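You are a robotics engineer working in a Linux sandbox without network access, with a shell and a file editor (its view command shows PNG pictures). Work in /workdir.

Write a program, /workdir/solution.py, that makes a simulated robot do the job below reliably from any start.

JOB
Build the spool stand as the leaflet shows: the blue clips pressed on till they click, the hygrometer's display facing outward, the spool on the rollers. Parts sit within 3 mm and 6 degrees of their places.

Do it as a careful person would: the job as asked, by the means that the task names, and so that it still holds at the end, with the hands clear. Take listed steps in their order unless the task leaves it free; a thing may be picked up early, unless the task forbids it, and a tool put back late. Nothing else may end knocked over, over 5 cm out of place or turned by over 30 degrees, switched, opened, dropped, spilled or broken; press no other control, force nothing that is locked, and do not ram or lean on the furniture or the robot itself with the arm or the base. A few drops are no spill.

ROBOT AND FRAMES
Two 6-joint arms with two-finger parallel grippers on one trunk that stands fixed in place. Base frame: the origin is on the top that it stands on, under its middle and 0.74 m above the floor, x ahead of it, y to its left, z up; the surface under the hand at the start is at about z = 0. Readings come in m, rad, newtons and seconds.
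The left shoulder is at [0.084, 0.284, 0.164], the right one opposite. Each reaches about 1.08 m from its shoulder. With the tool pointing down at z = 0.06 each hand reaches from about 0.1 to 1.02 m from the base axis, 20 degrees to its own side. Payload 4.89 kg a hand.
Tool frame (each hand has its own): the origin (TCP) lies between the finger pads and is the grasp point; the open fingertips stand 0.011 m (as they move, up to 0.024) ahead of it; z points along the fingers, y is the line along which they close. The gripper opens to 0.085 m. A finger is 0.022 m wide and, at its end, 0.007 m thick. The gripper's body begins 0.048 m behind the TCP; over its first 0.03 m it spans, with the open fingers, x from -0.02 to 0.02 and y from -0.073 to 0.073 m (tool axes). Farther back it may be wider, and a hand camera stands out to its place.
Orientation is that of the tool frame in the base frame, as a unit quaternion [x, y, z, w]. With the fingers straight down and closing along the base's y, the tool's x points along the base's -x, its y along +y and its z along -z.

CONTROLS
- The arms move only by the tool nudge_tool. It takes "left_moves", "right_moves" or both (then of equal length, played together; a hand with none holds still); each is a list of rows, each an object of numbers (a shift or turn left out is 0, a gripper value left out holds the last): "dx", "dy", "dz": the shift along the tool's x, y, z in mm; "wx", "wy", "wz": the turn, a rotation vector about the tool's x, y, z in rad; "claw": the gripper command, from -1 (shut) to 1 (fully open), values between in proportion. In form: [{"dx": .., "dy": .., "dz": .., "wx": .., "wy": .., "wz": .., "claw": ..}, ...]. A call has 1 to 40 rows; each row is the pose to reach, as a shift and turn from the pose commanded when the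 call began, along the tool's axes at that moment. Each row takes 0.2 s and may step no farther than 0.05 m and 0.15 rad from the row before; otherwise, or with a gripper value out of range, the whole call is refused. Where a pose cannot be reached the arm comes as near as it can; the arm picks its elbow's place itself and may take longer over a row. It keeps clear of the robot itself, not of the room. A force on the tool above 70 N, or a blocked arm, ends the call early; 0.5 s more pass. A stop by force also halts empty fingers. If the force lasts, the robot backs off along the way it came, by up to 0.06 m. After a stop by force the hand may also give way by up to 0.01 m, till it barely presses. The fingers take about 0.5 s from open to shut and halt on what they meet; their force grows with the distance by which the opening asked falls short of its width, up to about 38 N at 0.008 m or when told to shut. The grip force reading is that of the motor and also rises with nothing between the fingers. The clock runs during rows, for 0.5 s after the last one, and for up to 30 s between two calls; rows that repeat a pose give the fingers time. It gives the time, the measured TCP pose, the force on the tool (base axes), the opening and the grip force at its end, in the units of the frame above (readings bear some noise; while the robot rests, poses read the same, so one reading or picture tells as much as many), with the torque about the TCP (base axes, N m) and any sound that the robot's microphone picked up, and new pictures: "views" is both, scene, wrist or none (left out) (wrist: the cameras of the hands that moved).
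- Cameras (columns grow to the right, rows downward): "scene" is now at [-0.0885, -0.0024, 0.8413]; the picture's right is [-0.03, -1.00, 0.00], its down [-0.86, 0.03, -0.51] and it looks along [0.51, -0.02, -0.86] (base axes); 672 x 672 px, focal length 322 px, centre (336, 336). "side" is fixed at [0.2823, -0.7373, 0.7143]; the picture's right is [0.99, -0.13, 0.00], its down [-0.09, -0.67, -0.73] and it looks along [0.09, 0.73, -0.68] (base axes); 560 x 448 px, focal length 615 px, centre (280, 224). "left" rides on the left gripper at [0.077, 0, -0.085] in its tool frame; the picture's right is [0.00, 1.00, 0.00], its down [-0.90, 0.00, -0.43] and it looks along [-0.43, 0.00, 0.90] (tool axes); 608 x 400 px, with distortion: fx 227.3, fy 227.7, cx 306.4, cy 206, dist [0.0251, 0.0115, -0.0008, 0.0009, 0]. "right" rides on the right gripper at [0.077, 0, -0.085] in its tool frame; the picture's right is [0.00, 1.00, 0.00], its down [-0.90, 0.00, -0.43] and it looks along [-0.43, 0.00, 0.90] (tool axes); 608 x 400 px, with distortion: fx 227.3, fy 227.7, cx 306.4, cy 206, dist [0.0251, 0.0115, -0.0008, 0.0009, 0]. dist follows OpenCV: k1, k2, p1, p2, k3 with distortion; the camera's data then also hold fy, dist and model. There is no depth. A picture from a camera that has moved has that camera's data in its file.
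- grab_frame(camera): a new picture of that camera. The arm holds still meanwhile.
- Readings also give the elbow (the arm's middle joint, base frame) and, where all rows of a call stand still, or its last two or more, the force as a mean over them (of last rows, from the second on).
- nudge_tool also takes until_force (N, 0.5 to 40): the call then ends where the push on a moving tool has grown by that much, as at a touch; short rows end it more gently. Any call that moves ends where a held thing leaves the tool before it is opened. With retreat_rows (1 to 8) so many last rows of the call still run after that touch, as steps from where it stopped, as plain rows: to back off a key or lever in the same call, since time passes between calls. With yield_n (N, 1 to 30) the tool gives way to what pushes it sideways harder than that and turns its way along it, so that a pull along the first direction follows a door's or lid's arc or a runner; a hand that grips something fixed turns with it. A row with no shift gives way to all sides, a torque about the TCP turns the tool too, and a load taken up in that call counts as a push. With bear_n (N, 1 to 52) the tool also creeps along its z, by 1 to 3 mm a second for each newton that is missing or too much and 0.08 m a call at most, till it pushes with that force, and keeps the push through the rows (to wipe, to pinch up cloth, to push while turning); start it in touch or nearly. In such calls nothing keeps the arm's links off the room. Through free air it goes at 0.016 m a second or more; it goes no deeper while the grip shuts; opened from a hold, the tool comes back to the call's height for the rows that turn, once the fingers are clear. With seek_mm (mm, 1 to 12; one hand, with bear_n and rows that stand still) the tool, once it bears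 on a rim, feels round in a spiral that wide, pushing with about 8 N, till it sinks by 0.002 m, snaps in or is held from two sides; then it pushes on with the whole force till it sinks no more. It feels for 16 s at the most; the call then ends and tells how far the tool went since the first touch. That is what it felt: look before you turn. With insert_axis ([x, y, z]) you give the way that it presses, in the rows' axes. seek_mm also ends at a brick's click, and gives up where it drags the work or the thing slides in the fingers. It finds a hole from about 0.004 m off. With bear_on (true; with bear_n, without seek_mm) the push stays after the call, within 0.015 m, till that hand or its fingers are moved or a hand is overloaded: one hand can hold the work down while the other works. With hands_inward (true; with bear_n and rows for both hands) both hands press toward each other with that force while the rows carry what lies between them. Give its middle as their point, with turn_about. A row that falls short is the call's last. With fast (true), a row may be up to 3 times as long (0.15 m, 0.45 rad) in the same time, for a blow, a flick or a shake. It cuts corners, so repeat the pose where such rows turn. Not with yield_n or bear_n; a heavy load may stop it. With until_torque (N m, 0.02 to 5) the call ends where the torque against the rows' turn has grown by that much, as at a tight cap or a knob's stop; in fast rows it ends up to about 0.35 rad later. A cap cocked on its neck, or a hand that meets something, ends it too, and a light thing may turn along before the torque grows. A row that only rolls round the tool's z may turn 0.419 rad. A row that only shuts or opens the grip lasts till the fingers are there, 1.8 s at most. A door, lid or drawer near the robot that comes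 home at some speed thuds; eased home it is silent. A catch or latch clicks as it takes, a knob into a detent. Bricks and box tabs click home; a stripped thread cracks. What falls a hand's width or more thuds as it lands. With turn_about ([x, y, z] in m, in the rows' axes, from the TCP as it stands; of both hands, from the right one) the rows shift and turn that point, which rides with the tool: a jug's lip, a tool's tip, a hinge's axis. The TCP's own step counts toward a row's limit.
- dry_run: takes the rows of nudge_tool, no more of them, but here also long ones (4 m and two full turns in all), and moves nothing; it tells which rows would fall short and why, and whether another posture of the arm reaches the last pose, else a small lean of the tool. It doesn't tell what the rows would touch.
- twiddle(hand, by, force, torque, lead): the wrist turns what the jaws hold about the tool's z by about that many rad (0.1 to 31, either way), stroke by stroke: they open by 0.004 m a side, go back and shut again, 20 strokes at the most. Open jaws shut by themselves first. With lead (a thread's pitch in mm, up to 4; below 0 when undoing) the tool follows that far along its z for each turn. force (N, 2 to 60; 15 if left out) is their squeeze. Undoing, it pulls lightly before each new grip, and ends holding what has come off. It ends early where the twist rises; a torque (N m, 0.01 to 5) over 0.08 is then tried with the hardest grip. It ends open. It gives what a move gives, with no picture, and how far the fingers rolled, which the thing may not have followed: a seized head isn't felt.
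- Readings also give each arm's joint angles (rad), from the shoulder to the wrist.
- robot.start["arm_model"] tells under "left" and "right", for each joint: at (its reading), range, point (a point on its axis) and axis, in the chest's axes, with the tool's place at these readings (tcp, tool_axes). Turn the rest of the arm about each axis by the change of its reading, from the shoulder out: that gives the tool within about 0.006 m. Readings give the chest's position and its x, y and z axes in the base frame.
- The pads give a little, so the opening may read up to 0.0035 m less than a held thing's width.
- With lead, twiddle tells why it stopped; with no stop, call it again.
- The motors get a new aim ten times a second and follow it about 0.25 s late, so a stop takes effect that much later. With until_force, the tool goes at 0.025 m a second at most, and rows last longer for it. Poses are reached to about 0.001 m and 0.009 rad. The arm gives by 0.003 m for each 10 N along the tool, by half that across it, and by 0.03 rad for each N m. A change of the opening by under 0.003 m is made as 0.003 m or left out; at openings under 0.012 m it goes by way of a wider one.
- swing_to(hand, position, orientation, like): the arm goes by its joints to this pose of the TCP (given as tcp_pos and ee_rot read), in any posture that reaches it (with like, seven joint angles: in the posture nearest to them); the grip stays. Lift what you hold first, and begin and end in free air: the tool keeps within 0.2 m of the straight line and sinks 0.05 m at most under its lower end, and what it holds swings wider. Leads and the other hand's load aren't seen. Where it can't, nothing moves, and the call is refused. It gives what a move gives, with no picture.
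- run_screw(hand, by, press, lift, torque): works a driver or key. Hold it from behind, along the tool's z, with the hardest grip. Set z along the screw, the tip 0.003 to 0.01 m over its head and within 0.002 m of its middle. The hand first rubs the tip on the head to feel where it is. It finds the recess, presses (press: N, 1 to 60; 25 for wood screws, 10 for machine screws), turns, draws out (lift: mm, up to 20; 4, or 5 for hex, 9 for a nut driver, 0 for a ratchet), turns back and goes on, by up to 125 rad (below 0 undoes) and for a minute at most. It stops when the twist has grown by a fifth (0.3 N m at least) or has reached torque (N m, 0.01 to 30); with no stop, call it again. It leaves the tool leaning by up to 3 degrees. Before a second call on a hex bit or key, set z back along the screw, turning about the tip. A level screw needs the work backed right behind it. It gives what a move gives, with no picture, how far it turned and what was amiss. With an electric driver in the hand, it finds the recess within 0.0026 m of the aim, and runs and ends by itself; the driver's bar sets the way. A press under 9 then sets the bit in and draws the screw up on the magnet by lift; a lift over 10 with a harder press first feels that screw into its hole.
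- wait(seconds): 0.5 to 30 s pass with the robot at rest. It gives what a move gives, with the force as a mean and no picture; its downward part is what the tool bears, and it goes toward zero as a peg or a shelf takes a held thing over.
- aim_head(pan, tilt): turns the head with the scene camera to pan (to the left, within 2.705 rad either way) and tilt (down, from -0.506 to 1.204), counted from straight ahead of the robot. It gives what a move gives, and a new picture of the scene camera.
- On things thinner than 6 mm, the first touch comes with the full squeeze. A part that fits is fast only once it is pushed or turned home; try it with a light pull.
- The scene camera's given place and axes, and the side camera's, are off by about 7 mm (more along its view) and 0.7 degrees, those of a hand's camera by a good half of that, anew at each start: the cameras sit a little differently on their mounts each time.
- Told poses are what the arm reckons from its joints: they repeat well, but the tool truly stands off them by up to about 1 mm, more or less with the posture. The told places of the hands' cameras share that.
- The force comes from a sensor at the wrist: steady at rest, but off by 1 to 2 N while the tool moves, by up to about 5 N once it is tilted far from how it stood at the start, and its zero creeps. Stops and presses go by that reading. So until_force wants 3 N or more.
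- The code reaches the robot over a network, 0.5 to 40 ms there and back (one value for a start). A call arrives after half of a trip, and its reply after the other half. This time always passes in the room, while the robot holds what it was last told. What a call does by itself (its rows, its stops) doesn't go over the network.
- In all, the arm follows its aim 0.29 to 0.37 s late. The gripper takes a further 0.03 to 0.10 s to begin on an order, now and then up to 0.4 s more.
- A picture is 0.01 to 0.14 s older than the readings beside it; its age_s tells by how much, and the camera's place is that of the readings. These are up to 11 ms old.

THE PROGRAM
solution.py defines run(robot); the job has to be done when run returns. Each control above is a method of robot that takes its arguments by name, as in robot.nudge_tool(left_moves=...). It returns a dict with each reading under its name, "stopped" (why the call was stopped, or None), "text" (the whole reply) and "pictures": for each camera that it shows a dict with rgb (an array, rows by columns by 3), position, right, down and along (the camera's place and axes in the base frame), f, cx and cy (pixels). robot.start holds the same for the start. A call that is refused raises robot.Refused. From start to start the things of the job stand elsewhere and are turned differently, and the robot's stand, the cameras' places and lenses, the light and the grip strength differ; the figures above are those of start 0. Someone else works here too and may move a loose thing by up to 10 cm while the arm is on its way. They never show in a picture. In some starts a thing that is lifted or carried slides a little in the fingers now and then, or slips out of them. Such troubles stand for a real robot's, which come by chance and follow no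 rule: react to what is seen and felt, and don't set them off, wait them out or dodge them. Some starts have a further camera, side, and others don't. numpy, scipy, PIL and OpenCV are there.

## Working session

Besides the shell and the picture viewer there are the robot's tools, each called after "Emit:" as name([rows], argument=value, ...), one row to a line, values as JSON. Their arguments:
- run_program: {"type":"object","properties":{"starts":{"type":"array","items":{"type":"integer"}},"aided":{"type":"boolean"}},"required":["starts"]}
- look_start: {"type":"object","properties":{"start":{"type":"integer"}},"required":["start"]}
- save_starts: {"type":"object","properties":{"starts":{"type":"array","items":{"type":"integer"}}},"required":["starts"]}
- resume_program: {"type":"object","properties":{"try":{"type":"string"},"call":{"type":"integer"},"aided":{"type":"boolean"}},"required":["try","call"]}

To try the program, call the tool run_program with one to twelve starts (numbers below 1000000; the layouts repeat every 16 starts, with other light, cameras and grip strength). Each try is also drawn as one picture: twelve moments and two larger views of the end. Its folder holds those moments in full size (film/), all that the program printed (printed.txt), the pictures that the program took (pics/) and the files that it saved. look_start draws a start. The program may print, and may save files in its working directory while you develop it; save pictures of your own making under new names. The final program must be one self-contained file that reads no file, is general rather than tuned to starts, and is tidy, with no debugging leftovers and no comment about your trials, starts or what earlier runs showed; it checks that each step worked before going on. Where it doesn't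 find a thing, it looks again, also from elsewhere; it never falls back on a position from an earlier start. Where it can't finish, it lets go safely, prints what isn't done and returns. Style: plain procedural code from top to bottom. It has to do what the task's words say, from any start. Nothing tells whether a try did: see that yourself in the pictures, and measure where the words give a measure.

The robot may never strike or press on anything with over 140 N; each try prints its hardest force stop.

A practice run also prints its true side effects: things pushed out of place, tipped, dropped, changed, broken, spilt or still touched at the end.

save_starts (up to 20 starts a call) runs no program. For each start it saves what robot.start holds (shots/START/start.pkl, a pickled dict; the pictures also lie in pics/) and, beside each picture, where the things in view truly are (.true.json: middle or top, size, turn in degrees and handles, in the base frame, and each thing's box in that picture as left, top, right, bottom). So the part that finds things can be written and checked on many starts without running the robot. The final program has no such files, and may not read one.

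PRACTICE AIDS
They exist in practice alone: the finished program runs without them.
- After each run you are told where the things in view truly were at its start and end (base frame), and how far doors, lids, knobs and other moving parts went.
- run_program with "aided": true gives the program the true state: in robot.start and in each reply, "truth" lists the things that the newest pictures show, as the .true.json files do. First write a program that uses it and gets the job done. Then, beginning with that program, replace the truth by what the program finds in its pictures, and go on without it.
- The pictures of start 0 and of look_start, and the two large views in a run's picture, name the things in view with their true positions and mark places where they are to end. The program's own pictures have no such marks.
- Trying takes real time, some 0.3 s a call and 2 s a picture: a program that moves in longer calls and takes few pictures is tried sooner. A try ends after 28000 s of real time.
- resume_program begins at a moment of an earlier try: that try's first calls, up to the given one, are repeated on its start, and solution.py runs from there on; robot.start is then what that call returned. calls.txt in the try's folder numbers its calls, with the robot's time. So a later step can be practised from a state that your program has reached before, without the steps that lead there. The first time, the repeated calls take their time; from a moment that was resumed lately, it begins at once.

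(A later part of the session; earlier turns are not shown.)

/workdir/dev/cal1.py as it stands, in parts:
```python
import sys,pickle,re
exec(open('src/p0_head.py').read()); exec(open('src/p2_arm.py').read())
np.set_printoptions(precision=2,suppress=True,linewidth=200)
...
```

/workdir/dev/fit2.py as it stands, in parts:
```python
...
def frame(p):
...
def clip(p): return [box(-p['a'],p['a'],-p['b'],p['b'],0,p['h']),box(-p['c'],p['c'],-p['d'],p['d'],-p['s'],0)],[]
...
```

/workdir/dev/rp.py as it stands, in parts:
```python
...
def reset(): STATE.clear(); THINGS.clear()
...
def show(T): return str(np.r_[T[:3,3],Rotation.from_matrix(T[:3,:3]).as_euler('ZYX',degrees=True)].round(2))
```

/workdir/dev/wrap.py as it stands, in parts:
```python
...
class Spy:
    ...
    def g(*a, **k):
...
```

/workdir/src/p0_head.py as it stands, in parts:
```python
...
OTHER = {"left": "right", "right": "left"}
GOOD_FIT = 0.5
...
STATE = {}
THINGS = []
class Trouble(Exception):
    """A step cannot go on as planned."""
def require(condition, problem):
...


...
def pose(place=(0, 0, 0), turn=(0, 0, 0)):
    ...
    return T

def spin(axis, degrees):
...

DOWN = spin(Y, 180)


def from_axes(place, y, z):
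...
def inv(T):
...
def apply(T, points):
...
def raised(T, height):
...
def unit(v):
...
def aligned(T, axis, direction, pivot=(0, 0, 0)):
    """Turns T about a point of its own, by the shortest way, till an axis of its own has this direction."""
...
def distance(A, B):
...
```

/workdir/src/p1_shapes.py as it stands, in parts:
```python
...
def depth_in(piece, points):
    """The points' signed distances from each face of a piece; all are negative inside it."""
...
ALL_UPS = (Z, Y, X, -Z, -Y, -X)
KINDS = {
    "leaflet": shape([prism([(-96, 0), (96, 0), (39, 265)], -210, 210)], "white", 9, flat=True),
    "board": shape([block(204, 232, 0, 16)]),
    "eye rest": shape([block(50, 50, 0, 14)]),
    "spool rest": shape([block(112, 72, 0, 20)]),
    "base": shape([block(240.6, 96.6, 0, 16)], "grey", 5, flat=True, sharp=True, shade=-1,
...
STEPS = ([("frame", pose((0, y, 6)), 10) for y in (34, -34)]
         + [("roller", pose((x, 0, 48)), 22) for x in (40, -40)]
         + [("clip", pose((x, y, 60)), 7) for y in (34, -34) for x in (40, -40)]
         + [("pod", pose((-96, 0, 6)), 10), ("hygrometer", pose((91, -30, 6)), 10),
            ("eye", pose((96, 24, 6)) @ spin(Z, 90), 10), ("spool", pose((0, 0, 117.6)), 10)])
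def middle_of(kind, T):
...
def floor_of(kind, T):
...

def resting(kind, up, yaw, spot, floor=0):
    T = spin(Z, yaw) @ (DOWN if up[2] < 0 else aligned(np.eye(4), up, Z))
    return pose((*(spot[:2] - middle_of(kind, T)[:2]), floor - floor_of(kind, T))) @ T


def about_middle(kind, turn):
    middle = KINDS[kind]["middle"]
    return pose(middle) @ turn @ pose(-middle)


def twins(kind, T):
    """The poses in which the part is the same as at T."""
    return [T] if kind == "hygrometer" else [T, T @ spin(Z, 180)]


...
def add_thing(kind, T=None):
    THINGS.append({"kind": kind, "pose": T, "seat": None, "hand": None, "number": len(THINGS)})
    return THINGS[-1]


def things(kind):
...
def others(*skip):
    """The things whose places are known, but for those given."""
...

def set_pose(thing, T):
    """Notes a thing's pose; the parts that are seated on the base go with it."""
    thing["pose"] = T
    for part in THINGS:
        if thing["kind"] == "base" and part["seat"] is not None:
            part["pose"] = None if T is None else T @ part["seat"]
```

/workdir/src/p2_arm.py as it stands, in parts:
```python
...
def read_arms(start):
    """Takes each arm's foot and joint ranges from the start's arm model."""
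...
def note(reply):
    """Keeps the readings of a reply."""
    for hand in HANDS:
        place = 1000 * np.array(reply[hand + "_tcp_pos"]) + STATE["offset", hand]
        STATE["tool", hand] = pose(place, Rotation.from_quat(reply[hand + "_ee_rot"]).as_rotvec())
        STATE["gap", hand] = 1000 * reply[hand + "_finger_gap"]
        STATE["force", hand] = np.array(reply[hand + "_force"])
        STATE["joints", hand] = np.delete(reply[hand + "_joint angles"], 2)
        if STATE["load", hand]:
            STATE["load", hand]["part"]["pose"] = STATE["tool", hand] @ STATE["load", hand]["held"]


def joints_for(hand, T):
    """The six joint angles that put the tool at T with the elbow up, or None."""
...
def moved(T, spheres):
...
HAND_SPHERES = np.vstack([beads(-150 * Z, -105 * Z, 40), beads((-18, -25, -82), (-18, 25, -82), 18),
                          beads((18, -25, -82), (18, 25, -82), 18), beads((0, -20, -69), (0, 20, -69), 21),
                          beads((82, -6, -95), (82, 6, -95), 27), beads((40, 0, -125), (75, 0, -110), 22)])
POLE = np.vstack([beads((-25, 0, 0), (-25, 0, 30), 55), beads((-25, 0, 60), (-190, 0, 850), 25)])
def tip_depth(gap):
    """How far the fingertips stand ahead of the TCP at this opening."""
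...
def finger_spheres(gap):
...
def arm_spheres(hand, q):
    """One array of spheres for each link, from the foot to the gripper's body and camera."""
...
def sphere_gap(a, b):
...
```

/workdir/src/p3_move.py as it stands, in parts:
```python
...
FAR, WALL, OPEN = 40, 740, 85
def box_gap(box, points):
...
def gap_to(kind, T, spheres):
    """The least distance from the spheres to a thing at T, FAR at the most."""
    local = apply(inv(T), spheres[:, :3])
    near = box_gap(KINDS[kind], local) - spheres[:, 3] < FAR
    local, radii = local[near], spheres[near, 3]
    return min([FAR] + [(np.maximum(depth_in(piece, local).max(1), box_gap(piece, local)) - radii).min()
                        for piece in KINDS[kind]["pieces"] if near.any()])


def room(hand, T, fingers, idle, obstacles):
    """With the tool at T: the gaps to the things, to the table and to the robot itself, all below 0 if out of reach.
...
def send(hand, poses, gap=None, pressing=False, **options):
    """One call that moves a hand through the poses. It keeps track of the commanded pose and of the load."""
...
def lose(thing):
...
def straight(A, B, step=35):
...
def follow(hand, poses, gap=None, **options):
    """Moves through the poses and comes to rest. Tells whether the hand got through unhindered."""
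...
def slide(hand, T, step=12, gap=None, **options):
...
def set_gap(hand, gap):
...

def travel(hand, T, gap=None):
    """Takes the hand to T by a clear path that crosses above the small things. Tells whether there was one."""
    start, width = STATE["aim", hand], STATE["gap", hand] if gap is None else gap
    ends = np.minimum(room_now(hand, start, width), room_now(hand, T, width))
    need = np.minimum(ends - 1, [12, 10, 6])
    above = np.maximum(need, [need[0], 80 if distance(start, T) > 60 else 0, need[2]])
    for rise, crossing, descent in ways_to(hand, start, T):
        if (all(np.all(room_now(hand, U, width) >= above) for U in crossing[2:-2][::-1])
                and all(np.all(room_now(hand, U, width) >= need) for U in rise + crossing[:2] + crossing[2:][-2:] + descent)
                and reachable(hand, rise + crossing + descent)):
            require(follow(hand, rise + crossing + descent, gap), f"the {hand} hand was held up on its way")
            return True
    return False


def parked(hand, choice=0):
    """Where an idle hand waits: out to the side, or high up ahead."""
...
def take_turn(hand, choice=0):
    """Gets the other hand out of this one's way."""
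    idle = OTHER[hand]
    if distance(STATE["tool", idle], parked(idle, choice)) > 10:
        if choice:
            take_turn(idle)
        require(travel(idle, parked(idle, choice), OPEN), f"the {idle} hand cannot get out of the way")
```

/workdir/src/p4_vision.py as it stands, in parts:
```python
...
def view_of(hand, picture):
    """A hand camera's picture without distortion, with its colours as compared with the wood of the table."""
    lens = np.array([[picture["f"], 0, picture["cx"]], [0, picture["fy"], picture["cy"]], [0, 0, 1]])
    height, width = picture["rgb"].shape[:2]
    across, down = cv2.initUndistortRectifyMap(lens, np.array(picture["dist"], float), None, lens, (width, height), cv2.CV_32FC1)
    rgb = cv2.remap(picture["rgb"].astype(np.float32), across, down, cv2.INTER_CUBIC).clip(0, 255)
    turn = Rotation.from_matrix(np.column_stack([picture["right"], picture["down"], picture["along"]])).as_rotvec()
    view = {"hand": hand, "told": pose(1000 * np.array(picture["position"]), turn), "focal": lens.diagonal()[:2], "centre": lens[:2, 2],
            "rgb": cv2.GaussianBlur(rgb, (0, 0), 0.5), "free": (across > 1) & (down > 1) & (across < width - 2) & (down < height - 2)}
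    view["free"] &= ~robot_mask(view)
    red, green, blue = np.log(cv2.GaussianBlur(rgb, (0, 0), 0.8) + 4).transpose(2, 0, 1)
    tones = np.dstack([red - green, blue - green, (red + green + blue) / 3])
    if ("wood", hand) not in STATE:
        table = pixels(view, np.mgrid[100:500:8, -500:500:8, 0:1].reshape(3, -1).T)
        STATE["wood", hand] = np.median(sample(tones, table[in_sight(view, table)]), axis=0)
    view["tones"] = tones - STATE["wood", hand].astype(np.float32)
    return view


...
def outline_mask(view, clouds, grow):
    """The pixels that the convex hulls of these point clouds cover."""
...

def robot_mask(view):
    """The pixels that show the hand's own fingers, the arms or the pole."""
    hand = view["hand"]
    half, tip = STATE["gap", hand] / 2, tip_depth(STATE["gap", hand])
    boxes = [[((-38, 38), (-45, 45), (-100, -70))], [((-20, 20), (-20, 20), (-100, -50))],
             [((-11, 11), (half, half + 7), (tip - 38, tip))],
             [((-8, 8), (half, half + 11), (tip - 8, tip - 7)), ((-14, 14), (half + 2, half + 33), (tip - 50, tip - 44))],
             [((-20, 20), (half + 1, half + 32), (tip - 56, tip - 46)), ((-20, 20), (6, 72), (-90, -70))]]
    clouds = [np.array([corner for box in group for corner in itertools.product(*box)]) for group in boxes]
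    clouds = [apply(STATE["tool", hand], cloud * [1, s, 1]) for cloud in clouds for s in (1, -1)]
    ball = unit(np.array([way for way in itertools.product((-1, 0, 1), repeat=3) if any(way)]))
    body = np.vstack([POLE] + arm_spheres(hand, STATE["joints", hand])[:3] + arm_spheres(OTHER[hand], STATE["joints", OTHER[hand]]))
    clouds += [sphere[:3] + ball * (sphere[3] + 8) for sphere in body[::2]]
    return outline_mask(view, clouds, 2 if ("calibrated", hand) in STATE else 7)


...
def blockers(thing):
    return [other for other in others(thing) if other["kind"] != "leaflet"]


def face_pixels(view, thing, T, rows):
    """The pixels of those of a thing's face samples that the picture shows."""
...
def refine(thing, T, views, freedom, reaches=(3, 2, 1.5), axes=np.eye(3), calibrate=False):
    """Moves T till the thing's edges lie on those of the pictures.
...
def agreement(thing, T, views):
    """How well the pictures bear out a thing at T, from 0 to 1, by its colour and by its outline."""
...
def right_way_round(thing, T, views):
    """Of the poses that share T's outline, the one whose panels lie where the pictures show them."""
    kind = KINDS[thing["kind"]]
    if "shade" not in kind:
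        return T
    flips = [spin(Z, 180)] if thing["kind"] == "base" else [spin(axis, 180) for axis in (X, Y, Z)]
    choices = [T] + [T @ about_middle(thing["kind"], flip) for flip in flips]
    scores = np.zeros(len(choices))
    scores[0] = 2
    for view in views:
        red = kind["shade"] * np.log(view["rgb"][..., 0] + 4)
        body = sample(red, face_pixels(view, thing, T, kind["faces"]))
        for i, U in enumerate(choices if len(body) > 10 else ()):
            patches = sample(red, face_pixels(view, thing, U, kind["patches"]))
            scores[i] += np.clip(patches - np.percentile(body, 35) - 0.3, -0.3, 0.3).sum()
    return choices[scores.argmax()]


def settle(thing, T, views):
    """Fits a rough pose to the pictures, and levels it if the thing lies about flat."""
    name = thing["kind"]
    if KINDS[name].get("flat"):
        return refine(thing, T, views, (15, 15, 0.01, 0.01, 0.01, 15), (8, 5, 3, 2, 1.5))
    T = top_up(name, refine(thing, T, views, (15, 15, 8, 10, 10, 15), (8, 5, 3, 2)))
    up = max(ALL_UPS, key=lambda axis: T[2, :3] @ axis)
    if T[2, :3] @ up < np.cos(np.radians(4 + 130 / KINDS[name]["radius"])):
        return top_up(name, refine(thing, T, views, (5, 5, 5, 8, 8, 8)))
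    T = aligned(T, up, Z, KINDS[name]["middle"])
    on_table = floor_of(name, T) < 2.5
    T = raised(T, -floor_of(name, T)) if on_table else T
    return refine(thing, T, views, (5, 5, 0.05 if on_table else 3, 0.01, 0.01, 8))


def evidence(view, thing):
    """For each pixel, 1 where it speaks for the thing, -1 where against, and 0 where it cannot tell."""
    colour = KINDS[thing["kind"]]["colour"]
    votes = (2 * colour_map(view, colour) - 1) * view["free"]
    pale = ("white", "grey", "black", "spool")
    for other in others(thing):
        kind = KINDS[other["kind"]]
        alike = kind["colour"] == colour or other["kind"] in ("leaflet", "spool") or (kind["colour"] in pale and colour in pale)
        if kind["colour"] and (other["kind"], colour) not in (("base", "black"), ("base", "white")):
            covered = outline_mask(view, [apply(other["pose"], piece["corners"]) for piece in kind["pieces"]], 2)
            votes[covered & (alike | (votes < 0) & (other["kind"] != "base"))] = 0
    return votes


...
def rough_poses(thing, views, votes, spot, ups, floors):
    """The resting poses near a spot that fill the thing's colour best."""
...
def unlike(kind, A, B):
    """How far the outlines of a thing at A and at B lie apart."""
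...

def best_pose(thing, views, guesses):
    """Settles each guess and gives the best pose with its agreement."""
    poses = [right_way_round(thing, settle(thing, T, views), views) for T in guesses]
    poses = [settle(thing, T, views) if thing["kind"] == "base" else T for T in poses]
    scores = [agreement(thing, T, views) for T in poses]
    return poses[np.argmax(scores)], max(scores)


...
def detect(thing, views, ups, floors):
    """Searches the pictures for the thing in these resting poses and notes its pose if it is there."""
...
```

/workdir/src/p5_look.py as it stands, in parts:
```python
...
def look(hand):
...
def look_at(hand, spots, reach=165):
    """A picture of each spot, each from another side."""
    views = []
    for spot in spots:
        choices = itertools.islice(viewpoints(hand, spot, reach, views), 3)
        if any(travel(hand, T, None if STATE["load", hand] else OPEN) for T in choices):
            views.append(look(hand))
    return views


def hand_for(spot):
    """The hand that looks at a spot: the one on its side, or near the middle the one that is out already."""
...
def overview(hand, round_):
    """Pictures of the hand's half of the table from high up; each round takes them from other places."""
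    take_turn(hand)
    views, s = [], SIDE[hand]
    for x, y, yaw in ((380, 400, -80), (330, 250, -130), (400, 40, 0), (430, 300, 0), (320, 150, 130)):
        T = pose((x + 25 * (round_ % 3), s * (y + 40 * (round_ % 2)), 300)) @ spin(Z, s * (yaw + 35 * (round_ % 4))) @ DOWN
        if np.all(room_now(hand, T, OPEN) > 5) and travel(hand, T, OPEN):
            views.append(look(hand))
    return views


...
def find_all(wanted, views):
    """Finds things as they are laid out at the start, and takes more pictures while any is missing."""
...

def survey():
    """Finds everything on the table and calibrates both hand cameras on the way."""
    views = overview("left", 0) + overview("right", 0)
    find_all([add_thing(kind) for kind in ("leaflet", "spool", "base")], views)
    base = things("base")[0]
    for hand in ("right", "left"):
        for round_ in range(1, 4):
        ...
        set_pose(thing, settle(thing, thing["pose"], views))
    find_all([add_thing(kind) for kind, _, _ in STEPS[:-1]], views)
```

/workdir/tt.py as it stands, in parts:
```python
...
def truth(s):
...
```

```bash
cd /workdir && python3 - <<'EOF'
p='src/p4_vision.py'; s=open(p).read()
s=s.replace('''    view["free"] &= ~robot_mask(view)
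''','''    view["bare"] = view["free"] = view["free"] & ~robot_mask(view)
    if STATE["load", hand]:
        view["free"] = view["bare"] & ~thing_mask(view, STATE["load", hand]["part"], 6)
''')
s=s.replace('''def robot_mask(view):''','''def thing_mask(view, thing, grow):
    return outline_mask(view, [apply(thing["pose"], piece["corners"]) for piece in KINDS[thing["kind"]]["pieces"]], grow)


def robot_mask(view):''')
s=s.replace('''            covered = outline_mask(view, [apply(other["pose"], piece["corners"]) for piece in kind["pieces"]], 2)
            votes[covered & (alike | (votes < 0) & (other["kind"] != "base"))] = 0''','''            votes[thing_mask(view, other, 2) & (alike | (votes < 0) & (other["kind"] != "base"))] = 0''')
s=s.replace('''    return [other for other in others(thing) if other["kind"] != "leaflet"]''','''    return [other for other in others(thing, *loads()) if other["kind"] != "leaflet"]''')
s=s.replace('''def best_pose(thing, views, guesses):
    """Settles each guess and gives the best pose with its agreement."""''','''def possible(thing, T):
    """Whether a thing at T would be clear of the table, the robot's feet and the other things."""
    core = np.array([[*middle_of(thing["kind"], T), 2]])
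    feet = np.vstack([POLE] + [arm_spheres(hand, STATE["joints", hand])[0] for hand in HANDS])
    return (floor_of(thing["kind"], T) > -4 and sphere_gap(core, feet) > 0
            and all(gap_to(other["kind"], other["pose"], core) > 0 for other in others(thing) if KINDS[other["kind"]]["colour"]))


def best_pose(thing, views, guesses):
    """Settles each guess and gives the best pose with its agreement."""''')
s=s.replace('''    scores = [agreement(thing, T, views) for T in poses]
''','''    scores = [possible(thing, T) * agreement(thing, T, views) for T in poses]
''')
s=s.replace('''    up = max(ALL_UPS, key=lambda axis: T[2, :3] @ axis)
''','''    up = up_of(T)
''')
open(p,'w').write(s)

p='src/p1_shapes.py'; s=open(p).read()
s=s.replace('''def resting(kind''','''def up_of(T):
    return max(ALL_UPS, key=lambda axis: T[2, :3] @ axis)


def resting(kind''')
s=s.replace('''"seat": None, "hand": None, "number": len(THINGS)})''','''"seat": None})''')
s=s.replace('''def set_pose(thing, T):''','''def loads():
    return [STATE["load", hand]["part"] for hand in HANDS if STATE["load", hand]]


def set_pose(thing, T):''')
open(p,'w').write(s)

p='src/p2_arm.py'; s=open(p).read()
s=s.replace('''    """Keeps the readings of a reply."""
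''','''    """Keeps the readings of a reply."""
    STATE["snaps"] = STATE.get("snaps", 0) + any(sound in str(reply.get("heard")) for sound in ("snap", "click"))
''')
open(p,'w').write(s)

p='src/p3_move.py'; s=open(p).read()
s=s.replace('''def travel(hand, T, gap=None):
    """Takes the hand to T by a clear path that crosses above the small things. Tells whether there was one."""
''','''def travel(hand, T, gap=OPEN):
    """Takes the hand to T by a clear path that crosses above the small things. Tells whether there was one."""
    gap = None if STATE["load", hand] else gap
''')
s=s.replace("parked(idle, choice), OPEN)","parked(idle, choice))")
open(p,'w').write(s)

p='src/p5_look.py'; s=open(p).read()
s=s.replace("travel(hand, T, None if STATE[\"load\", hand] else OPEN)","travel(hand, T)").replace("and travel(hand, T, OPEN):","and travel(hand, T):")
s=s.replace('''    find_all([add_thing(kind) for kind, _, _ in STEPS[:-1]], views)
''','''    find_all([add_thing(kind) for kind, _, _ in STEPS[:-1]], views)
    add_rests()
''')
s=s.replace('''def survey():''','''def add_rests():
    """Notes the wooden board and rests, by the parts that stand on them."""
    frames, rollers = (np.mean([part["pose"][:2, 3] for part in things(kind)], axis=0) for kind in ("frame", "roller"))
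    if abs(np.linalg.norm(frames - rollers) - 93) < 6:
        along = unit(np.append(frames - rollers, 0))
        add_thing("board", from_axes(np.append(rollers, 0) + 18 * along, along, Z))
    for part in things("eye") + things("spool"):
        if floor_of(part["kind"], part["pose"]) > 2.5:
            yaw = np.degrees(np.arctan2(part["pose"][1, 0], part["pose"][0, 0]))
            add_thing(part["kind"] + " rest", resting(part["kind"] + " rest", Z, yaw, part["pose"][:2, 3]))


def survey():''')
s+='''def search(thing):
    """Finds a thing that is not where it was: first around that place, then all over the table."""
    kind, spot = KINDS[thing["kind"]], np.append(thing["last"][:2], 20)
    for round_ in range(5):
        if round_ < 2:
            views = look_at(hand_for(spot), [spot] * 4, 200 + 80 * round_ + kind["radius"])
        else:
            views = overview("left", round_) + overview("right", round_)
        for floors in [[0]] if kind.get("flat") else [range(0, 21, 4), range(24, 73, 6)]:
            if detect(thing, views, kind["ups"], floors):
                return
    raise Trouble(f"the {thing['kind']} cannot be found")


def inspect(thing):
    """Looks closely at a thing from two sides, notes its pose and gives the pictures."""
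    name = thing["kind"]
    for attempt in range(3):
        if thing["pose"] is None:
            search(thing)
        T, spot = thing["pose"], middle_of(name, thing["pose"])
        hand, reach = hand_for(spot), 150 + KINDS[name]["radius"] / 2
        views = look_at(hand, [spot] * (2 + attempt), reach)
        if len(views) < 2:
            take_turn(OTHER[hand])
            views += look_at(OTHER[hand], [spot] * 2, reach)
        require(views, f"no camera gets a view of the {name}")
        guesses = rough_poses(thing, views, [evidence(view, thing) for view in views], spot, [up_of(T)], [floor_of(name, T)])
        T, score = best_pose(thing, views, [T] + guesses)
        if score > GOOD_FIT:
            set_pose(thing, T)
            return views
        lose(thing)
    raise Trouble(f"the {name} cannot be made out")


def check_around(spot, views):
    """Finds again any loose thing near the spot that the pictures show to be gone."""
    for thing in others(*loads()):
        kind, T = KINDS[thing["kind"]], thing["pose"]
        if kind["colour"] and thing["kind"] != "leaflet" and thing["seat"] is None and gap_to(thing["kind"], T, np.array([[*spot, 200]])) < 0:
            showing = [view for view in views if len(face_pixels(view, thing, T, kind["faces"])) > 0.15 * len(kind["faces"])]
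            if showing and agreement(thing, refine(thing, T, showing, (2, 2, 1, 0.01, 0.01, 3), (5, 3, 2)), showing) < 0.25:
                inspect(thing)


'''
open(p,'w').write(s)
EOF
cat > src/p6_plan.py <<'EOF'
# ---------------------------------------------------------------- choosing grasps

HOVER, MOST_LEAN = 60, 62
LEAST_ROOM, AMPLE_ROOM = np.array([0.6, 0.7, 2]), np.array([4, 2, 14])


def grasps(kind):
    """The ways to hold a part, each with the tool's pose in the part's frame."""
    if ("grasps", kind) not in STATE:
        STATE["grasps", kind] = [
            {"tool": spin_about(point, axis, quarter + degrees) @ from_axes(point, side * axis, np.roll(axis, 1))
             @ pose((aside, 0, ahead - tip_depth(width))), "axis": axis, "point": point, "width": width,
             "opening": width + spare, "cost": cost + 2 * (7 - ahead) + abs(aside) + (14 - spare)}
            for (axis, width, point, cost), quarter, degrees, side, (ahead, aside), spare in itertools.product(
                KINDS[kind]["grips"], (0, 90, 180, 270), (0, 10, 20, 30, 38, 45, 52, 60, 70, 80), (1, -1),
                ((7, 0), (4, 0), (1.5, 6), (1.5, -6), (1, 8.5), (1, -8.5)), (14, 8))]
    return STATE["grasps", kind]


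def lean(T):
    return np.degrees(np.arccos(np.clip(-T[2, 2], -1, 1)))


def tightness(hand, idle, part, T, held, width, opening):
    """What the lack of room costs where the hand takes or leaves a part at T; infinite if there is too little."""
    tool, around = T @ inv(held), others(part)
    least = room(hand, tool, finger_spheres(width), idle, around)
    for height in (0, 12, 30, HOVER):
        if np.any(least < LEAST_ROOM):
            break
        least = np.minimum(least, room(hand, raised(tool, height), finger_spheres(opening), idle, around + [{**part, "pose": T}]))
    return np.inf if np.any(least < LEAST_ROOM) else np.maximum(AMPLE_ROOM - least, 0) @ [2, 3, 1]


def plan_move(part, source, targets):
    """The best hand and grasp that take a part from the source pose to one of the targets, or None."""
    options = []
    for grasp in grasps(part["kind"]):
        for index, target in enumerate(targets if lean(source @ grasp["tool"]) < MOST_LEAN else ()):
            leans = np.array([lean(source @ grasp["tool"]), lean(target @ grasp["tool"])])
            options += [(grasp["cost"] + leans @ leans / 100 + 8 * park + 3 * (distance(STATE["tool", hand], parked(hand)) < 10), grasp, index, hand, park)
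                        for hand in HANDS for park in (0, 1) if leans[1] < MOST_LEAN]
    best = {"cost": np.inf}
    for cost, grasp, index, hand, park in sorted(options, key=lambda option: option[0]):
        ends = [joints_for(hand, T @ grasp["tool"]) for T in (source, targets[index])] if cost < best["cost"] else [None]
        if any(q is None for q in ends):
            continue
        cost += abs(ends[0] - ends[1]).max() + 10 * part.get("failed", []).count((hand, id(grasp)))
        idle = joints_for(OTHER[hand], parked(OTHER[hand], park))
        for T, opening in ((source, grasp["opening"]), (raised(targets[index], 1.2), grasp["width"] + 8)):
            if cost < best["cost"]:
                cost += tightness(hand, idle, part, T, inv(grasp["tool"]), grasp["width"], opening)
        if cost < best["cost"]:
            best = {"cost": cost, "grasp": grasp, "index": index, "hand": hand, "park": park}
    return best if "hand" in best else None


def free_spots(part):
    """The three roomiest bare spots of the table in front of the robot, well apart."""
    spots = np.mgrid[220:481:20, -360:421:20, 10:11].reshape(3, -1).T
    gaps = np.min([box_gap(KINDS[other["kind"]], apply(inv(other["pose"]), spots)) for other in others(part)], axis=0)
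    chosen = []
    for index in np.argsort(0.05 * np.linalg.norm(spots - [330, 0, 0], axis=1) - np.minimum(gaps, 130)):
        if gaps[index] > KINDS[part["kind"]]["radius"] + 12 and all(np.linalg.norm(spots[index] - spot) > 120 for spot in chosen):
            chosen.append(spots[index])
    return chosen[:3]


def plan_detour(part, targets):
    """A move to a resting pose from which the part can be seated, or else one that at least turns it over."""
    name, now, second_best = part["kind"], up_of(part["pose"]), (None, None)
    for spot, up in itertools.product(free_spots(part), KINDS[name]["ups"]):
        rests = [resting(name, up, yaw, spot) for yaw in range(0, 360, 45)]
        while rests and (name, up[2]) != ("clip", 1):
            plan = plan_move(part, part["pose"], rests)
            if plan is None:
                break
            rest = rests.pop(plan["index"])
            if plan_move(part, rest, targets):
                return plan, rest
            if second_best[0] is None and up @ now < 1:
                second_best = plan, rest
    return second_best


EOF
python3 - <<'EOF'
p='/workdir/src/p0_head.py'; s=open(p).read()
s=s.replace('''DOWN = spin(Y, 180)
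''','''def spin_about(point, axis, degrees):
    return pose(point) @ spin(axis, degrees) @ pose(-np.asarray(point))


DOWN = spin(Y, 180)
''')
open(p,'w').write(s)
p='/workdir/src/p1_shapes.py'; s=open(p).read()
s=s[:s.index("def about_middle")]+s[s.index("def twins"):]
open(p,'w').write(s)
p='/workdir/src/p4_vision.py'; s=open(p).read()
s=s.replace('''    flips = [spin(Z, 180)] if thing["kind"] == "base" else [spin(axis, 180) for axis in (X, Y, Z)]
    choices = [T] + [T @ about_middle(thing["kind"], flip) for flip in flips]
''','''    choices = [T] + [T @ spin_about(kind["middle"], axis, 180) for axis in ([Z] if kind.get("flat") else [X, Y, Z])]
''')
open(p,'w').write(s)
EOF
cat > src/p7_job.py <<'EOF'
# ---------------------------------------------------------------- handling parts

def lower(hand, T, force, step=0.7):
    """Lets the hand sink towards T and a little past it, till it feels the force. Gives the height above T at the touch, or None."""
    top = STATE["aim", hand][2, 3] - T[2, 3]
    heights = np.linspace(top, -4, int(np.clip((top + 4) / step, 2, 38)))
    touched = send(hand, [raised(T, height) for height in [*heights[1:], -4, -4]], until_force=force)["stopped"]
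    return STATE["tool", hand][2, 3] - T[2, 3] if touched else None


def rise(hand, height):
    require(slide(hand, raised(STATE["aim", hand], height)), f"the {hand} hand cannot rise")


def refit(thing, views, freedom):
    """Corrects a thing's pose a little, provided that the last of the pictures bears it out."""
    T = refine(thing, thing["pose"], views, freedom, (3, 2, 1.5, 1.5))
    require(agreement(thing, T, views[-1:]) > GOOD_FIT, f"the {thing['kind']} is not where it was")
    set_pose(thing, T)


def pick(part, plan, views):
    """Takes the part as planned and lifts it."""
    hand, grasp, name = plan["hand"], plan["grasp"], part["kind"]
    part.setdefault("failed", []).append((hand, id(grasp)))
    take_turn(hand, plan["park"])
    require(travel(hand, raised(part["pose"] @ grasp["tool"], HOVER), grasp["opening"]), f"there is no way to the {name}")
    views = [view for view in views if view["hand"] == hand] + [look(hand)]
    freedom = (2, 2, 0.05 if floor_of(name, part["pose"]) < 0.5 else 0.7, 0.01, 0.01, 2)
    refit(part, views, freedom)
    T = part["pose"] @ grasp["tool"]
    follow(hand, straight(STATE["aim", hand], raised(T, HOVER - 8)) + straight(raised(T, HOVER - 8), T, 4), until_force=5)
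    require(distance(STATE["tool", hand], T) < 2.5, f"the fingers met something on the way to the {name}")
    refit(part, views[-1:] + [look(hand)], freedom)
    set_gap(hand, 0)
    if abs(STATE["gap", hand] + 0.5 - grasp["width"]) > 3:
        set_gap(hand, grasp["opening"])
        raise Trouble(f"the fingers did not close squarely on the {name}")
    held = inv(STATE["tool", hand]) @ part["pose"]
    held = aligned(held, grasp["axis"], Y * np.sign(held[1, :3] @ grasp["axis"]), grasp["point"])
    STATE["load", hand] = {"part": part, "held": pose(-Y * apply(held, grasp["point"])) @ held, "width": grasp["width"]}
    rise(hand, HOVER)


def refit_load(hand, view):
    """Finds how the part lies in the fingers now."""
    load, tool, views = STATE["load", hand], STATE["tool", hand], [dict(view, free=view["bare"])]
    part, axes = load["part"], tool[:3, :3]
    best = refine(part, part["pose"], views, (0.4, 0.3, 0.4, 0.2, 0.5, 0.2), axes=axes)
    score = agreement(part, best, views) + 0.05
    for dx, dz, degrees in itertools.product((0, -5, 5), (0, 6), (0, -12, 12)):
        T = tool @ pose((dx, 0, dz)) @ spin_about(Z * 15, Y, degrees) @ load["held"]
        T = refine(part, T, views, (5, 0.3, 5, 0.2, 10, 0.2), (8, 5, 3, 2, 1.5), axes)
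        fit = agreement(part, T, views)
        best, score = (T, fit) if fit > score else (best, score)
    require(score > GOOD_FIT, f"the {part['kind']} cannot be made out in the fingers")
    load["held"], part["pose"] = inv(tool) @ best, best


def release(hand):
    load, STATE["load", hand] = STATE["load", hand], None
    set_gap(hand, load["width"] + 8)
    rise(hand, HOVER - 15)


def insert(hand, seat, entry):
    """Lowers the held part into its seat. Where it meets the rim instead, it tries a little to the side."""
    load, base = STATE["load", hand], things("base")[0]
    part, name = load["part"], load["part"]["kind"]
    for attempt in range(24):
        if attempt % 6 == 0:
            require(travel(hand, raised(base["pose"] @ seat @ inv(load["held"]), entry + 25)), f"there is no way to the {name}'s place")
            view = look(hand)
            refit_load(hand, view)
            refit(base, [view], (1, 1, 0.01, 0.01, 0.01, 0.5))
            home = raised(base["pose"] @ seat, 2.5)
            require(tightness(hand, STATE["joints", OTHER[hand]], part, home, load["held"], load["width"], load["width"] + 8) < np.inf,
                    f"the {name} cannot be seated as it is held")
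        T = base["pose"] @ seat @ spin(Z, 137.5 * attempt) @ pose(0.42 * np.sqrt(attempt) * X) @ spin(Z, -137.5 * attempt) @ inv(load["held"])
        clear = raised(STATE["aim", hand], max(0, T[2, 3] + entry + 2.5 - STATE["aim", hand][2, 3]))
        follow(hand, straight(STATE["aim", hand], clear, 8) + straight(clear, raised(T, entry + 2.5), 4), until_force=6)
        height = lower(hand, T, 3.5)
        require(height is not None, f"the {name} met nothing in its place")
        if 2 < height < entry - 2.5:
            height = lower(hand, T, 10) or 0
        if height < 3:
            return release(hand)
    raise Trouble(f"the {name} does not go into its place")


def set_down(hand, rest):
    """Stands the held part on the table in this pose."""
    load = STATE["load", hand]
    require(travel(hand, raised(rest @ inv(load["held"]), 30)), f"there is no way to put the {load['part']['kind']} down")
    refit_load(hand, look(hand))
    T = rest @ inv(load["held"])
    follow(hand, straight(STATE["aim", hand], raised(T, 8), 4), until_force=5)
    height = lower(hand, T, 3.5)
    require(height is None or height < 6, f"something is in the way of the {load['part']['kind']}")
    release(hand)


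def press(clip, home):
    """Pushes a clip down with the shut fingertips, harder and harder, till it clicks."""
    place = apply(home, (0, 0, 12 + tip_depth(0)))
    choices = [(hand, pose(place) @ spin(Z, yaw) @ DOWN) for hand in HANDS for yaw in range(0, 360, 30)]
    choices = [(abs(joints_for(hand, T) - STATE["joints", hand]).max() + 0.01 * distance(STATE["tool", hand], T), hand, T) for hand, T in choices
               if np.all(room(hand, T, finger_spheres(0), joints_for(OTHER[hand], parked(OTHER[hand])), others(clip)) > [3, 3, 6])]
    require(choices, "no hand can press the clip")
    _, hand, T = min(choices, key=lambda choice: choice[0])
    take_turn(hand)
    require(travel(hand, raised(T, 25), 0), "there is no way to press the clip")
    snaps = STATE["snaps"]
    slide(hand, raised(T, 9))
    height = lower(hand, T, 4)
    require(height is not None and height < 4, "the clip does not sit in its notch")
    rest_force = STATE["force", hand][2]
    for depth in np.arange(3, 36, 2.5):
        if STATE["snaps"] == snaps and STATE["force", hand][2] - rest_force < 52:
            send(hand, [raised(T, height - depth)] * 2, pressing=True)
    slide(hand, raised(T, 40))
    require(STATE["snaps"] > snaps, "the clip did not click")


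# ---------------------------------------------------------------- the job

def seated(part, home, views):
    """Whether the pictures show the part at home, the right way round."""
    name = part["kind"]
    T = refine(part, home, views, (1, 1, 3, 2, 2, 2))
    return (agreement(part, T, views) > GOOD_FIT and unlike(name, T, home) < 2.5
            and (name != "hygrometer" or right_way_round(part, T, views) is T))


def do_step(name, seat, entry):
    """Takes a part of this kind to its seat, or at least to a resting pose that is nearer to that."""
    base = things("base")[0]
    for thing in THINGS:
        if thing["pose"] is None and thing["seat"] is None:
            inspect(thing)
    loose = [part for part in things(name) if part["seat"] is None]
    part = min(loose, key=lambda part: distance(part["pose"], base["pose"] @ seat))
    views = inspect(part)
    check_around(middle_of(name, part["pose"]), views)
    if unlike(name, part["pose"], base["pose"] @ seat) > 6 or not seated(part, base["pose"] @ seat, views):
        seats = twins(name, seat)
        homes = [base["pose"] @ one for one in seats]
        plan = plan_move(part, part["pose"], homes)
        if plan is None:
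            plan, rest = plan_detour(part, homes)
            require(plan, f"the {name} cannot be grasped where it lies")
            pick(part, plan, views)
            return set_down(plan["hand"], rest)
        pick(part, plan, views)
        insert(plan["hand"], seats[plan["index"]], entry)
        require(seated(part, base["pose"] @ seat, [look(plan["hand"])]), f"the {name} is not seen in its place")
    if name == "clip":
        press(part, base["pose"] @ seat)
    part["seat"] = seat
    set_pose(base, base["pose"])


def open_steps():
    return [step for step in STEPS if not any(part["seat"] is step[1] for part in THINGS)]


def run(robot):
    STATE["robot"] = robot
    read_arms(robot.start)
    survey()
    troubles = 0
    while open_steps() and troubles < 6:
        try:
            do_step(*open_steps()[0])
        except Trouble as problem:
            print("Trying again:", problem)
            troubles += 1
            if loads():
                break
            for hand in HANDS:
                if STATE["tool", hand][2, 3] < 120:
                    rise(hand, 50)
    for hand in HANDS:
        take_turn(hand)
    print("Left:", [step[0] for step in open_steps()])
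EOF
cat > dev/pl.py <<'EOF'
exec(open('/workdir/dev/rp.py').read())
import tt
def setup(s):
    reset(); st=pickle.load(open(f'shots/{s}/start.pkl','rb')); read_arms(st)
    for h in HANDS: STATE['tool',h]=STATE['aim',h]=parked(h); STATE['joints',h]=joints_for(h,parked(h))
    N={'clip':'clip','frame':'frame','roller':'roller','pod':'pod','hygrometer':'hygrom','eye':'filament eye','spool':'sample spool','base':'base','leaflet':'leaflet'}
    for t in tt.truth(s):
        for k,n in N.items():
            if n in t['name']:
                c=1000*np.array(t['centre']); yaw=t['yaw']
                T=resting(k,KINDS[k]['ups'][0],yaw,c,KINDS[k].get('stands',0))
                if k=='roller': T=resting(k,Z,yaw+90 if t['size'][0]>t['size'][1] else yaw,c,14)
                if not any(distance(T,o['pose'])<3 for o in things(k)): add_thing(k,T)
    add_rests()
if __name__=='__main__':
  for s in map(int,sys.argv[1:]):
    setup(s); base=things('base')[0]; out=[]; t0=time.time()
    for name,seat,entry in STEPS:
        loose=[p for p in things(name) if p['seat'] is None]
        if not loose: out.append(name+':none'); continue
        part=min(loose,key=lambda p:distance(p['pose'],base['pose']@seat)); homes=[base['pose']@o for o in twins(name,seat)]
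        p=plan_move(part,part['pose'],homes); tag=''
        if p is None: p,rest=plan_detour(part,homes); tag='DETOUR'
        out.append(f"{name[:3]}:{tag}"+(f"{p['hand'][0]}{p['park'] or ''}/{p['cost']:.0f}/{lean(part['pose']@p['grasp']['tool']):.0f}" if p else 'FAIL'))
        part['seat']=seat; set_pose(base,base['pose'])
    print(s,round(time.time()-t0),' '.join(out),flush=True)
EOF
python3 - <<'EOF'
import sys; sys.path.insert(0,'/workdir')
import os; os.chdir('/workdir')
import tt
for t in tt.truth(0): print(t['name'],t['size'],t['yaw'],t['tilt'])
EOF
(python3 dev/pl.py 0 1 2 3 4 5 6 7 > /tmp/a.txt 2>&1 &  python3 dev/pl.py 8 9 10 11 12 13 14 15 > /tmp/b.txt 2>&1; wait; cat /tmp/a.txt /tmp/b.txt)
```

```text
stand base [0.24, 0.096, 0.016] 91.0 0
orange side frame [0.116, 0.008, 0.054] -90.0 0
white roller [0.024, 0.024, 0.075] -90.0 90
orange side frame [0.116, 0.008, 0.054] -90.0 0
white roller [0.024, 0.024, 0.075] -90.0 90
green desiccant pod [0.028, 0.052, 0.044] -89.0 0
black hygrometer [0.048, 0.014, 0.038] -113.0 0
yellow filament eye [0.014, 0.02, 0.068] -119.0 0
small sample spool [0.14, 0.14, 0.044] -93.0 90
blue axle clip [0.022, 0.012, 0.019] 85.0 90
blue axle clip [0.022, 0.012, 0.019] -22.0 90
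blue axle clip [0.022, 0.012, 0.019] 116.0 90
blue axle clip [0.022, 0.012, 0.019] -144.0 90
leaflet [0.42, 0.193, 0.265] -88.0 0
spool rest [0.112, 0.072, 0.02] -93.0 0
parts board [0.204, 0.232, 0.018] -90.0 0
Still running in the background as job /tmp/bash_jobs.1000/1c4e7d87198d (pid 2525).
```

```bash
cat /tmp/a.txt /tmp/b.txt; kill -- -$(cat /tmp/bash_jobs.1000/1c4e7d87198d/pid); cd /workdir; cat > dev/o2.py <<'EOF'
__name__='x'
exec(open('/workdir/dev/pl.py').read())
setup(0)
for t in THINGS: print(t['kind'],show(t['pose']))
base=things('base')[0]
import cProfile
name,seat,entry=STEPS[0]; part=things('frame')[0]
t0=time.time(); p=plan_move(part,part['pose'],[base['pose']@o for o in twins(name,seat)]); print(time.time()-t0,p and p['cost'])
EOF
timeout 200 python3 dev/o2.py
```

```text
base [436. -57.   0.  91.   0.   0.]
frame [417. 205.   6. -90.   0.   0.]
roller [347. 244.  26. -90.   0.   0.]
frame [463. 205.   6. -90.   0.   0.]
roller [347. 164.  26. -90.   0.   0.]
pod [ 288. -234.    0.  -89.    0.    0.]
hygrometer [ 484. -220.    0. -113.    0.    0.]
eye [ 194. -305.    6. -119.    0.    0.]
spool [ 432. -335.   84.  -93.    0.    0.]
clip [295.51 396.22   6.    85.    -0.    90.  ]
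clip [398.94 374.32   6.   -22.     0.    90.  ]
clip [258.75 -25.1    6.   116.     0.    90.  ]
clip [ 527.47  270.98    6.   -144.      0.     90.  ]
leaflet [645.  13.   0. -88.   0.   0.]
board [365.   204.19   0.   -89.38   0.     0.  ]
eye rest [ 194. -305.    0. -119.    0.    0.]
spool rest [ 432. -335.    0.  -93.    0.    0.]
18.28105068206787 None
```

```bash
cd /workdir && python3 - <<'EOF'
p='/workdir/src/p6_plan.py'; s=open(p).read()
old=s[s.index("def plan_move"):s.index("def free_spots")]
new='''def handy(part, T, grasp):
    """A quick test of a grasp with the part at T: the tool does not lean too far, and the hand is clear of table and things."""
    tool = T @ grasp["tool"]
    if lean(tool) > MOST_LEAN:
        return False
    spheres = moved(tool, np.vstack([finger_spheres(grasp["width"]), HAND_SPHERES]))
    return (spheres[:, 2] - spheres[:, 3]).min() > 0.7 and all(gap_to(one["kind"], one["pose"], spheres) > 0.6 for one in others(part))


def plan_move(part, source, targets):
    """The best hand and grasp that take a part from the source pose to one of the targets, or None."""
    options, targets = [], [raised(target, 1.2) for target in targets]
    for grasp in grasps(part["kind"]):
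        fitting = [i for i, target in enumerate(targets) if max(lean(source @ grasp["tool"]), lean(target @ grasp["tool"])) < MOST_LEAN]
        for index in fitting if fitting and handy(part, source, grasp) else ():
            leans = np.array([lean(source @ grasp["tool"]), lean(targets[index] @ grasp["tool"])])
            for hand, park in itertools.product(HANDS, (0, 1)):
                waiting = distance(STATE["tool", hand], parked(hand)) < 10
                options.append((grasp["cost"] + leans @ leans / 100 + 8 * park + 3 * waiting, grasp, index, hand, park))
    best = {"cost": np.inf}
    for cost, grasp, index, hand, park in sorted(options, key=lambda option: option[0]):
        ends = [joints_for(hand, T @ grasp["tool"]) for T in (source, targets[index])] if cost < best["cost"] else [None]
        if any(q is None for q in ends) or not handy(part, targets[index], grasp):
            continue
        cost += abs(ends[0] - ends[1]).max() + 10 * part["tried"].count((hand, id(grasp)))
        idle = joints_for(OTHER[hand], parked(OTHER[hand], park))
        for T, opening in ((source, grasp["opening"]), (targets[index], grasp["width"] + 8)):
            if cost < best["cost"]:
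                cost += tightness(hand, idle, part, T, inv(grasp["tool"]), grasp["width"], opening)
        if cost < best["cost"]:
            best = {"cost": cost, "grasp": grasp, "index": index, "hand": hand, "park": park}
    return best if "hand" in best else None


'''
s=s.replace(old,new); open(p,'w').write(s)
p='/workdir/src/p7_job.py'; s=open(p).read()
s=s.replace('part.setdefault("failed", []).append','part["tried"].append'); open(p,'w').write(s)
p='/workdir/src/p1_shapes.py'; s=open(p).read()
s=s.replace('"seat": None})','"seat": None, "tried": []})'); open(p,'w').write(s)
p='/workdir/src/p3_move.py'; s=open(p).read()
s=s.replace('''    local = apply(inv(T), spheres[:, :3])
    near = box_gap(KINDS[kind], local) - spheres[:, 3] < FAR
    local, radii = local[near], spheres[near, 3]
    return min([FAR] + [(np.maximum(depth_in(piece, local).max(1), box_gap(piece, local)) - radii).min()
                        for piece in KINDS[kind]["pieces"] if near.any()])''','''    local = (spheres[:, :3] - T[:3, 3]) @ T[:3, :3]
    near = box_gap(KINDS[kind], local) - spheres[:, 3] < FAR
    if not near.any():
        return FAR
    local, radii = local[near], spheres[near, 3]
    return min(FAR, *[(np.maximum(depth_in(piece, local).max(1), box_gap(piece, local)) - radii).min() for piece in KINDS[kind]["pieces"]])''')
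open(p,'w').write(s)
EOF
sed -i "s/yaw=t\['yaw'\]$/yaw=t['yaw']+(90 if k in('leaflet','eye') else 0)/" dev/pl.py
(timeout 250 python3 dev/pl.py 0 1 2 3 4 5 6 7 > /tmp/a.txt 2>&1 &  timeout 250 python3 dev/pl.py 8 9 10 11 12 13 14 15 > /tmp/b.txt 2>&1; wait; cat /tmp/a.txt /tmp/b.txt)
```

```text
0 6 fra:l/4/0 fra:l/4/0 rol:r/5/0 rol:r/6/0 cli:l/68/45 cli:l/68/45 cli:l/69/45 cli:l/68/45 pod:l/3/0 hyg:r/6/0 eye:r/6/10 spo:r/4/0
1 7 fra:l/4/0 fra:l/4/0 rol:l/6/0 rol:l/6/0 cli:DETOURr/10/0 cli:r/68/45 cli:r/68/45 cli:l/71/38 pod:r/18/20 hyg:r/3/0 eye:r/4/0 spo:l/4/0
2 7 fra:l/4/0 fra:l/4/0 rol:r/6/0 rol:l/6/0 cli:DETOURl/10/0 cli:l/69/45 cli:r/70/38 cli:r1/77/45 pod:r/4/0 hyg:r/5/0 eye:r/11/10 spo:r/4/0
3 6 fra:l/4/0 fra:l/4/0 rol:l/6/0 rol:r/6/0 cli:l/68/45 cli:l/68/45 cli:l/69/45 cli:r/68/45 pod:r/4/0 hyg:r/7/10 eye:r/3/0 spo:r/4/0
4 10 fra:l/4/0 fra:l/4/0 rol:l/6/0 rol:l/6/0 cli:DETOURr1/18/0 cli:l/68/45 cli:l/68/45 cli:DETOURr1/18/0 pod:r/5/0 hyg:r/3/0 eye:r/7/10 spo:r/4/0
5 10 fra:l/4/0 fra:l/4/0 rol:r/6/0 rol:r/6/0 cli:DETOURFAIL cli:r/68/45 cli:DETOURr/10/0 cli:DETOURr1/18/0 pod:r/4/0 hyg:r/7/10 eye:r/12/20 spo:r/4/0
6 6 fra:l/4/0 fra:l/4/0 rol:r/6/0 rol:r/6/0 cli:r/81/38 cli:l/68/45 cli:r/68/45 cli:l/68/45 pod:l/20/20 hyg:l/4/0 eye:r/5/0 spo:r/4/0
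7 8 fra:l/4/0 fra:l/4/0 rol:l/6/0 rol:l/6/0 cli:l/69/45 cli:DETOURr/11/0 cli:l/68/45 cli:r/68/45 pod:l/9/10 hyg:l/4/0 eye:l1/12/0 spo:l/4/0
8 8 fra:l/4/0 fra:l/4/0 rol:r/6/0 rol:r/6/0 cli:l/68/45 cli:DETOURl/10/0 cli:l/68/45 cli:DETOURr1/18/0 pod:r/9/10 hyg:r/7/10 eye:r/18/20 spo:l/4/0
9 9 fra:r/4/0 fra:r/4/0 rol:r/6/0 rol:r/6/0 cli:r/69/52 cli:DETOURr1/26/0 cli:r/68/45 cli:r/68/45 pod:l/3/0 hyg:r/5/0 eye:r/12/10 spo:r/4/0
10 7 fra:l/4/0 fra:l/4/0 rol:l/6/0 rol:l/6/0 cli:r/68/45 cli:l/68/45 cli:l/68/45 cli:DETOURl/9/0 pod:r/9/10 hyg:l1/14/10 eye:r/4/0 spo:l/4/0
11 10 fra:l/4/0 fra:l/4/0 rol:l/6/0 rol:l/6/0 cli:l/68/45 cli:l/69/45 cli:DETOURr/9/0 cli:DETOURFAIL pod:l/3/0 hyg:l/4/0 eye:l1/14/10 spo:r/4/0
12 7 fra:l/4/0 fra:l/4/0 rol:r/6/0 rol:r/6/0 cli:r/69/45 cli:r/68/45 cli:l/68/45 cli:DETOURr1/18/0 pod:r/4/0 hyg:l/3/0 eye:r/6/10 spo:r/3/0
13 7 fra:l/4/0 fra:l/4/0 rol:l/6/0 rol:l/6/0 cli:DETOURl/10/0 cli:r/69/45 cli:l/81/38 cli:l/69/52 pod:l/4/0 hyg:r/4/0 eye:r/4/0 spo:r/4/0
14 8 fra:l/4/0 fra:l/4/0 rol:r/6/0 rol:l/6/0 cli:DETOURl/21/0 cli:r/68/45 cli:l/69/45 cli:DETOURl/11/0 pod:r/4/0 hyg:r/4/0 eye:r/12/20 spo:l/4/0
15 9 fra:l/4/0 fra:l/4/0 rol:l/6/0 rol:l/6/0 cli:r/68/45 cli:l/69/45 cli:r/68/45 cli:DETOURr1/31/10 pod:l/4/0 hyg:r/5/0 eye:l1/12/0 spo:l/4/0
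```

```bash
cd /workdir && sed -i 's/"board": shape(\[block(204, 232, 0, 16)\])/"board": shape([block(204, 232, 0, 18)])/' src/p1_shapes.py && cat > dev/o2.py <<'EOF'
__name__='x'
exec(open('/workdir/dev/pl.py').read())
for s in (5,11):
  setup(s); base=things('base')[0]
  print(s,[(t['kind'],show(t['pose'])) for t in THINGS if t['kind'] in('base','board','leaflet')])
  for c in things('clip'):
    p,rest=plan_detour(c,[base['pose']@o for o in twins('clip',STEPS[4][1])])
    if p: continue
    print(show(c['pose']),free_spots(c),[(o['kind'],round(gap_to(o['kind'],o['pose'],np.array([[*middle_of('clip',c['pose']),0]])))) for o in others(c)])
    G=[g for g in grasps('clip') if handy(c,c['pose'],g)]; print(len(G))
    for h in HANDS:
      for park in (0,1):
        R=[(room(h,c['pose']@g['tool'],finger_spheres(g['opening']),joints_for(OTHER[h],parked(OTHER[h],park)),others(c)),round(lean(c['pose']@g['tool'])),g['width']) for g in G]
        print(h,park,sorted(R,key=lambda r:-(r[0]-LEAST_ROOM).min())[:3])
EOF
timeout 200 python3 dev/o2.py
```

```text
5 [('base', '[ 401.  -92.    0. -142.    0.    0.]'), ('leaflet', '[663. -84.   0.   0.   0.   0.]'), ('board', '[365.   204.19   0.   -89.38   0.     0.  ]')]
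[498.13 187.23   6.   -27.     0.    90.  ] [array([220,   0,  10]), array([380, 420,  10]), array([340,  20,  10])] [('base', 40), ('frame', 40), ('roller', 40), ('frame', 30), ('roller', 40), ('pod', 40), ('hygrometer', 40), ('eye', 40), ('spool', 40), ('clip', 40), ('clip', 40), ('clip', 40), ('leaflet', 40), ('board', 16), ('eye rest', 40), ('spool rest', 40)]
0
left 0 []
left 1 []
right 0 []
right 1 []
11 [('base', '[ 249. -104.    0.  -19.    0.    0.]'), ('leaflet', '[643. -77.   0.   0.   0.   0.]'), ('board', '[373.   231.19   0.   -89.38   0.     0.  ]')]
[ 622.44  172.44    6.   -103.      0.     90.  ] [array([340,  20,  10]), array([460, -60,  10]), array([ 340, -360,   10])] [('base', 40), ('frame', 40), ('roller', 40), ('frame', 40), ('roller', 40), ('pod', 40), ('hygrometer', 40), ('eye', 40), ('spool', 40), ('clip', 40), ('clip', 40), ('clip', 40), ('leaflet', 40), ('board', 40), ('eye rest', 40), ('spool rest', 40)]
0
left 0 []
left 1 []
right 0 []
right 1 []
```

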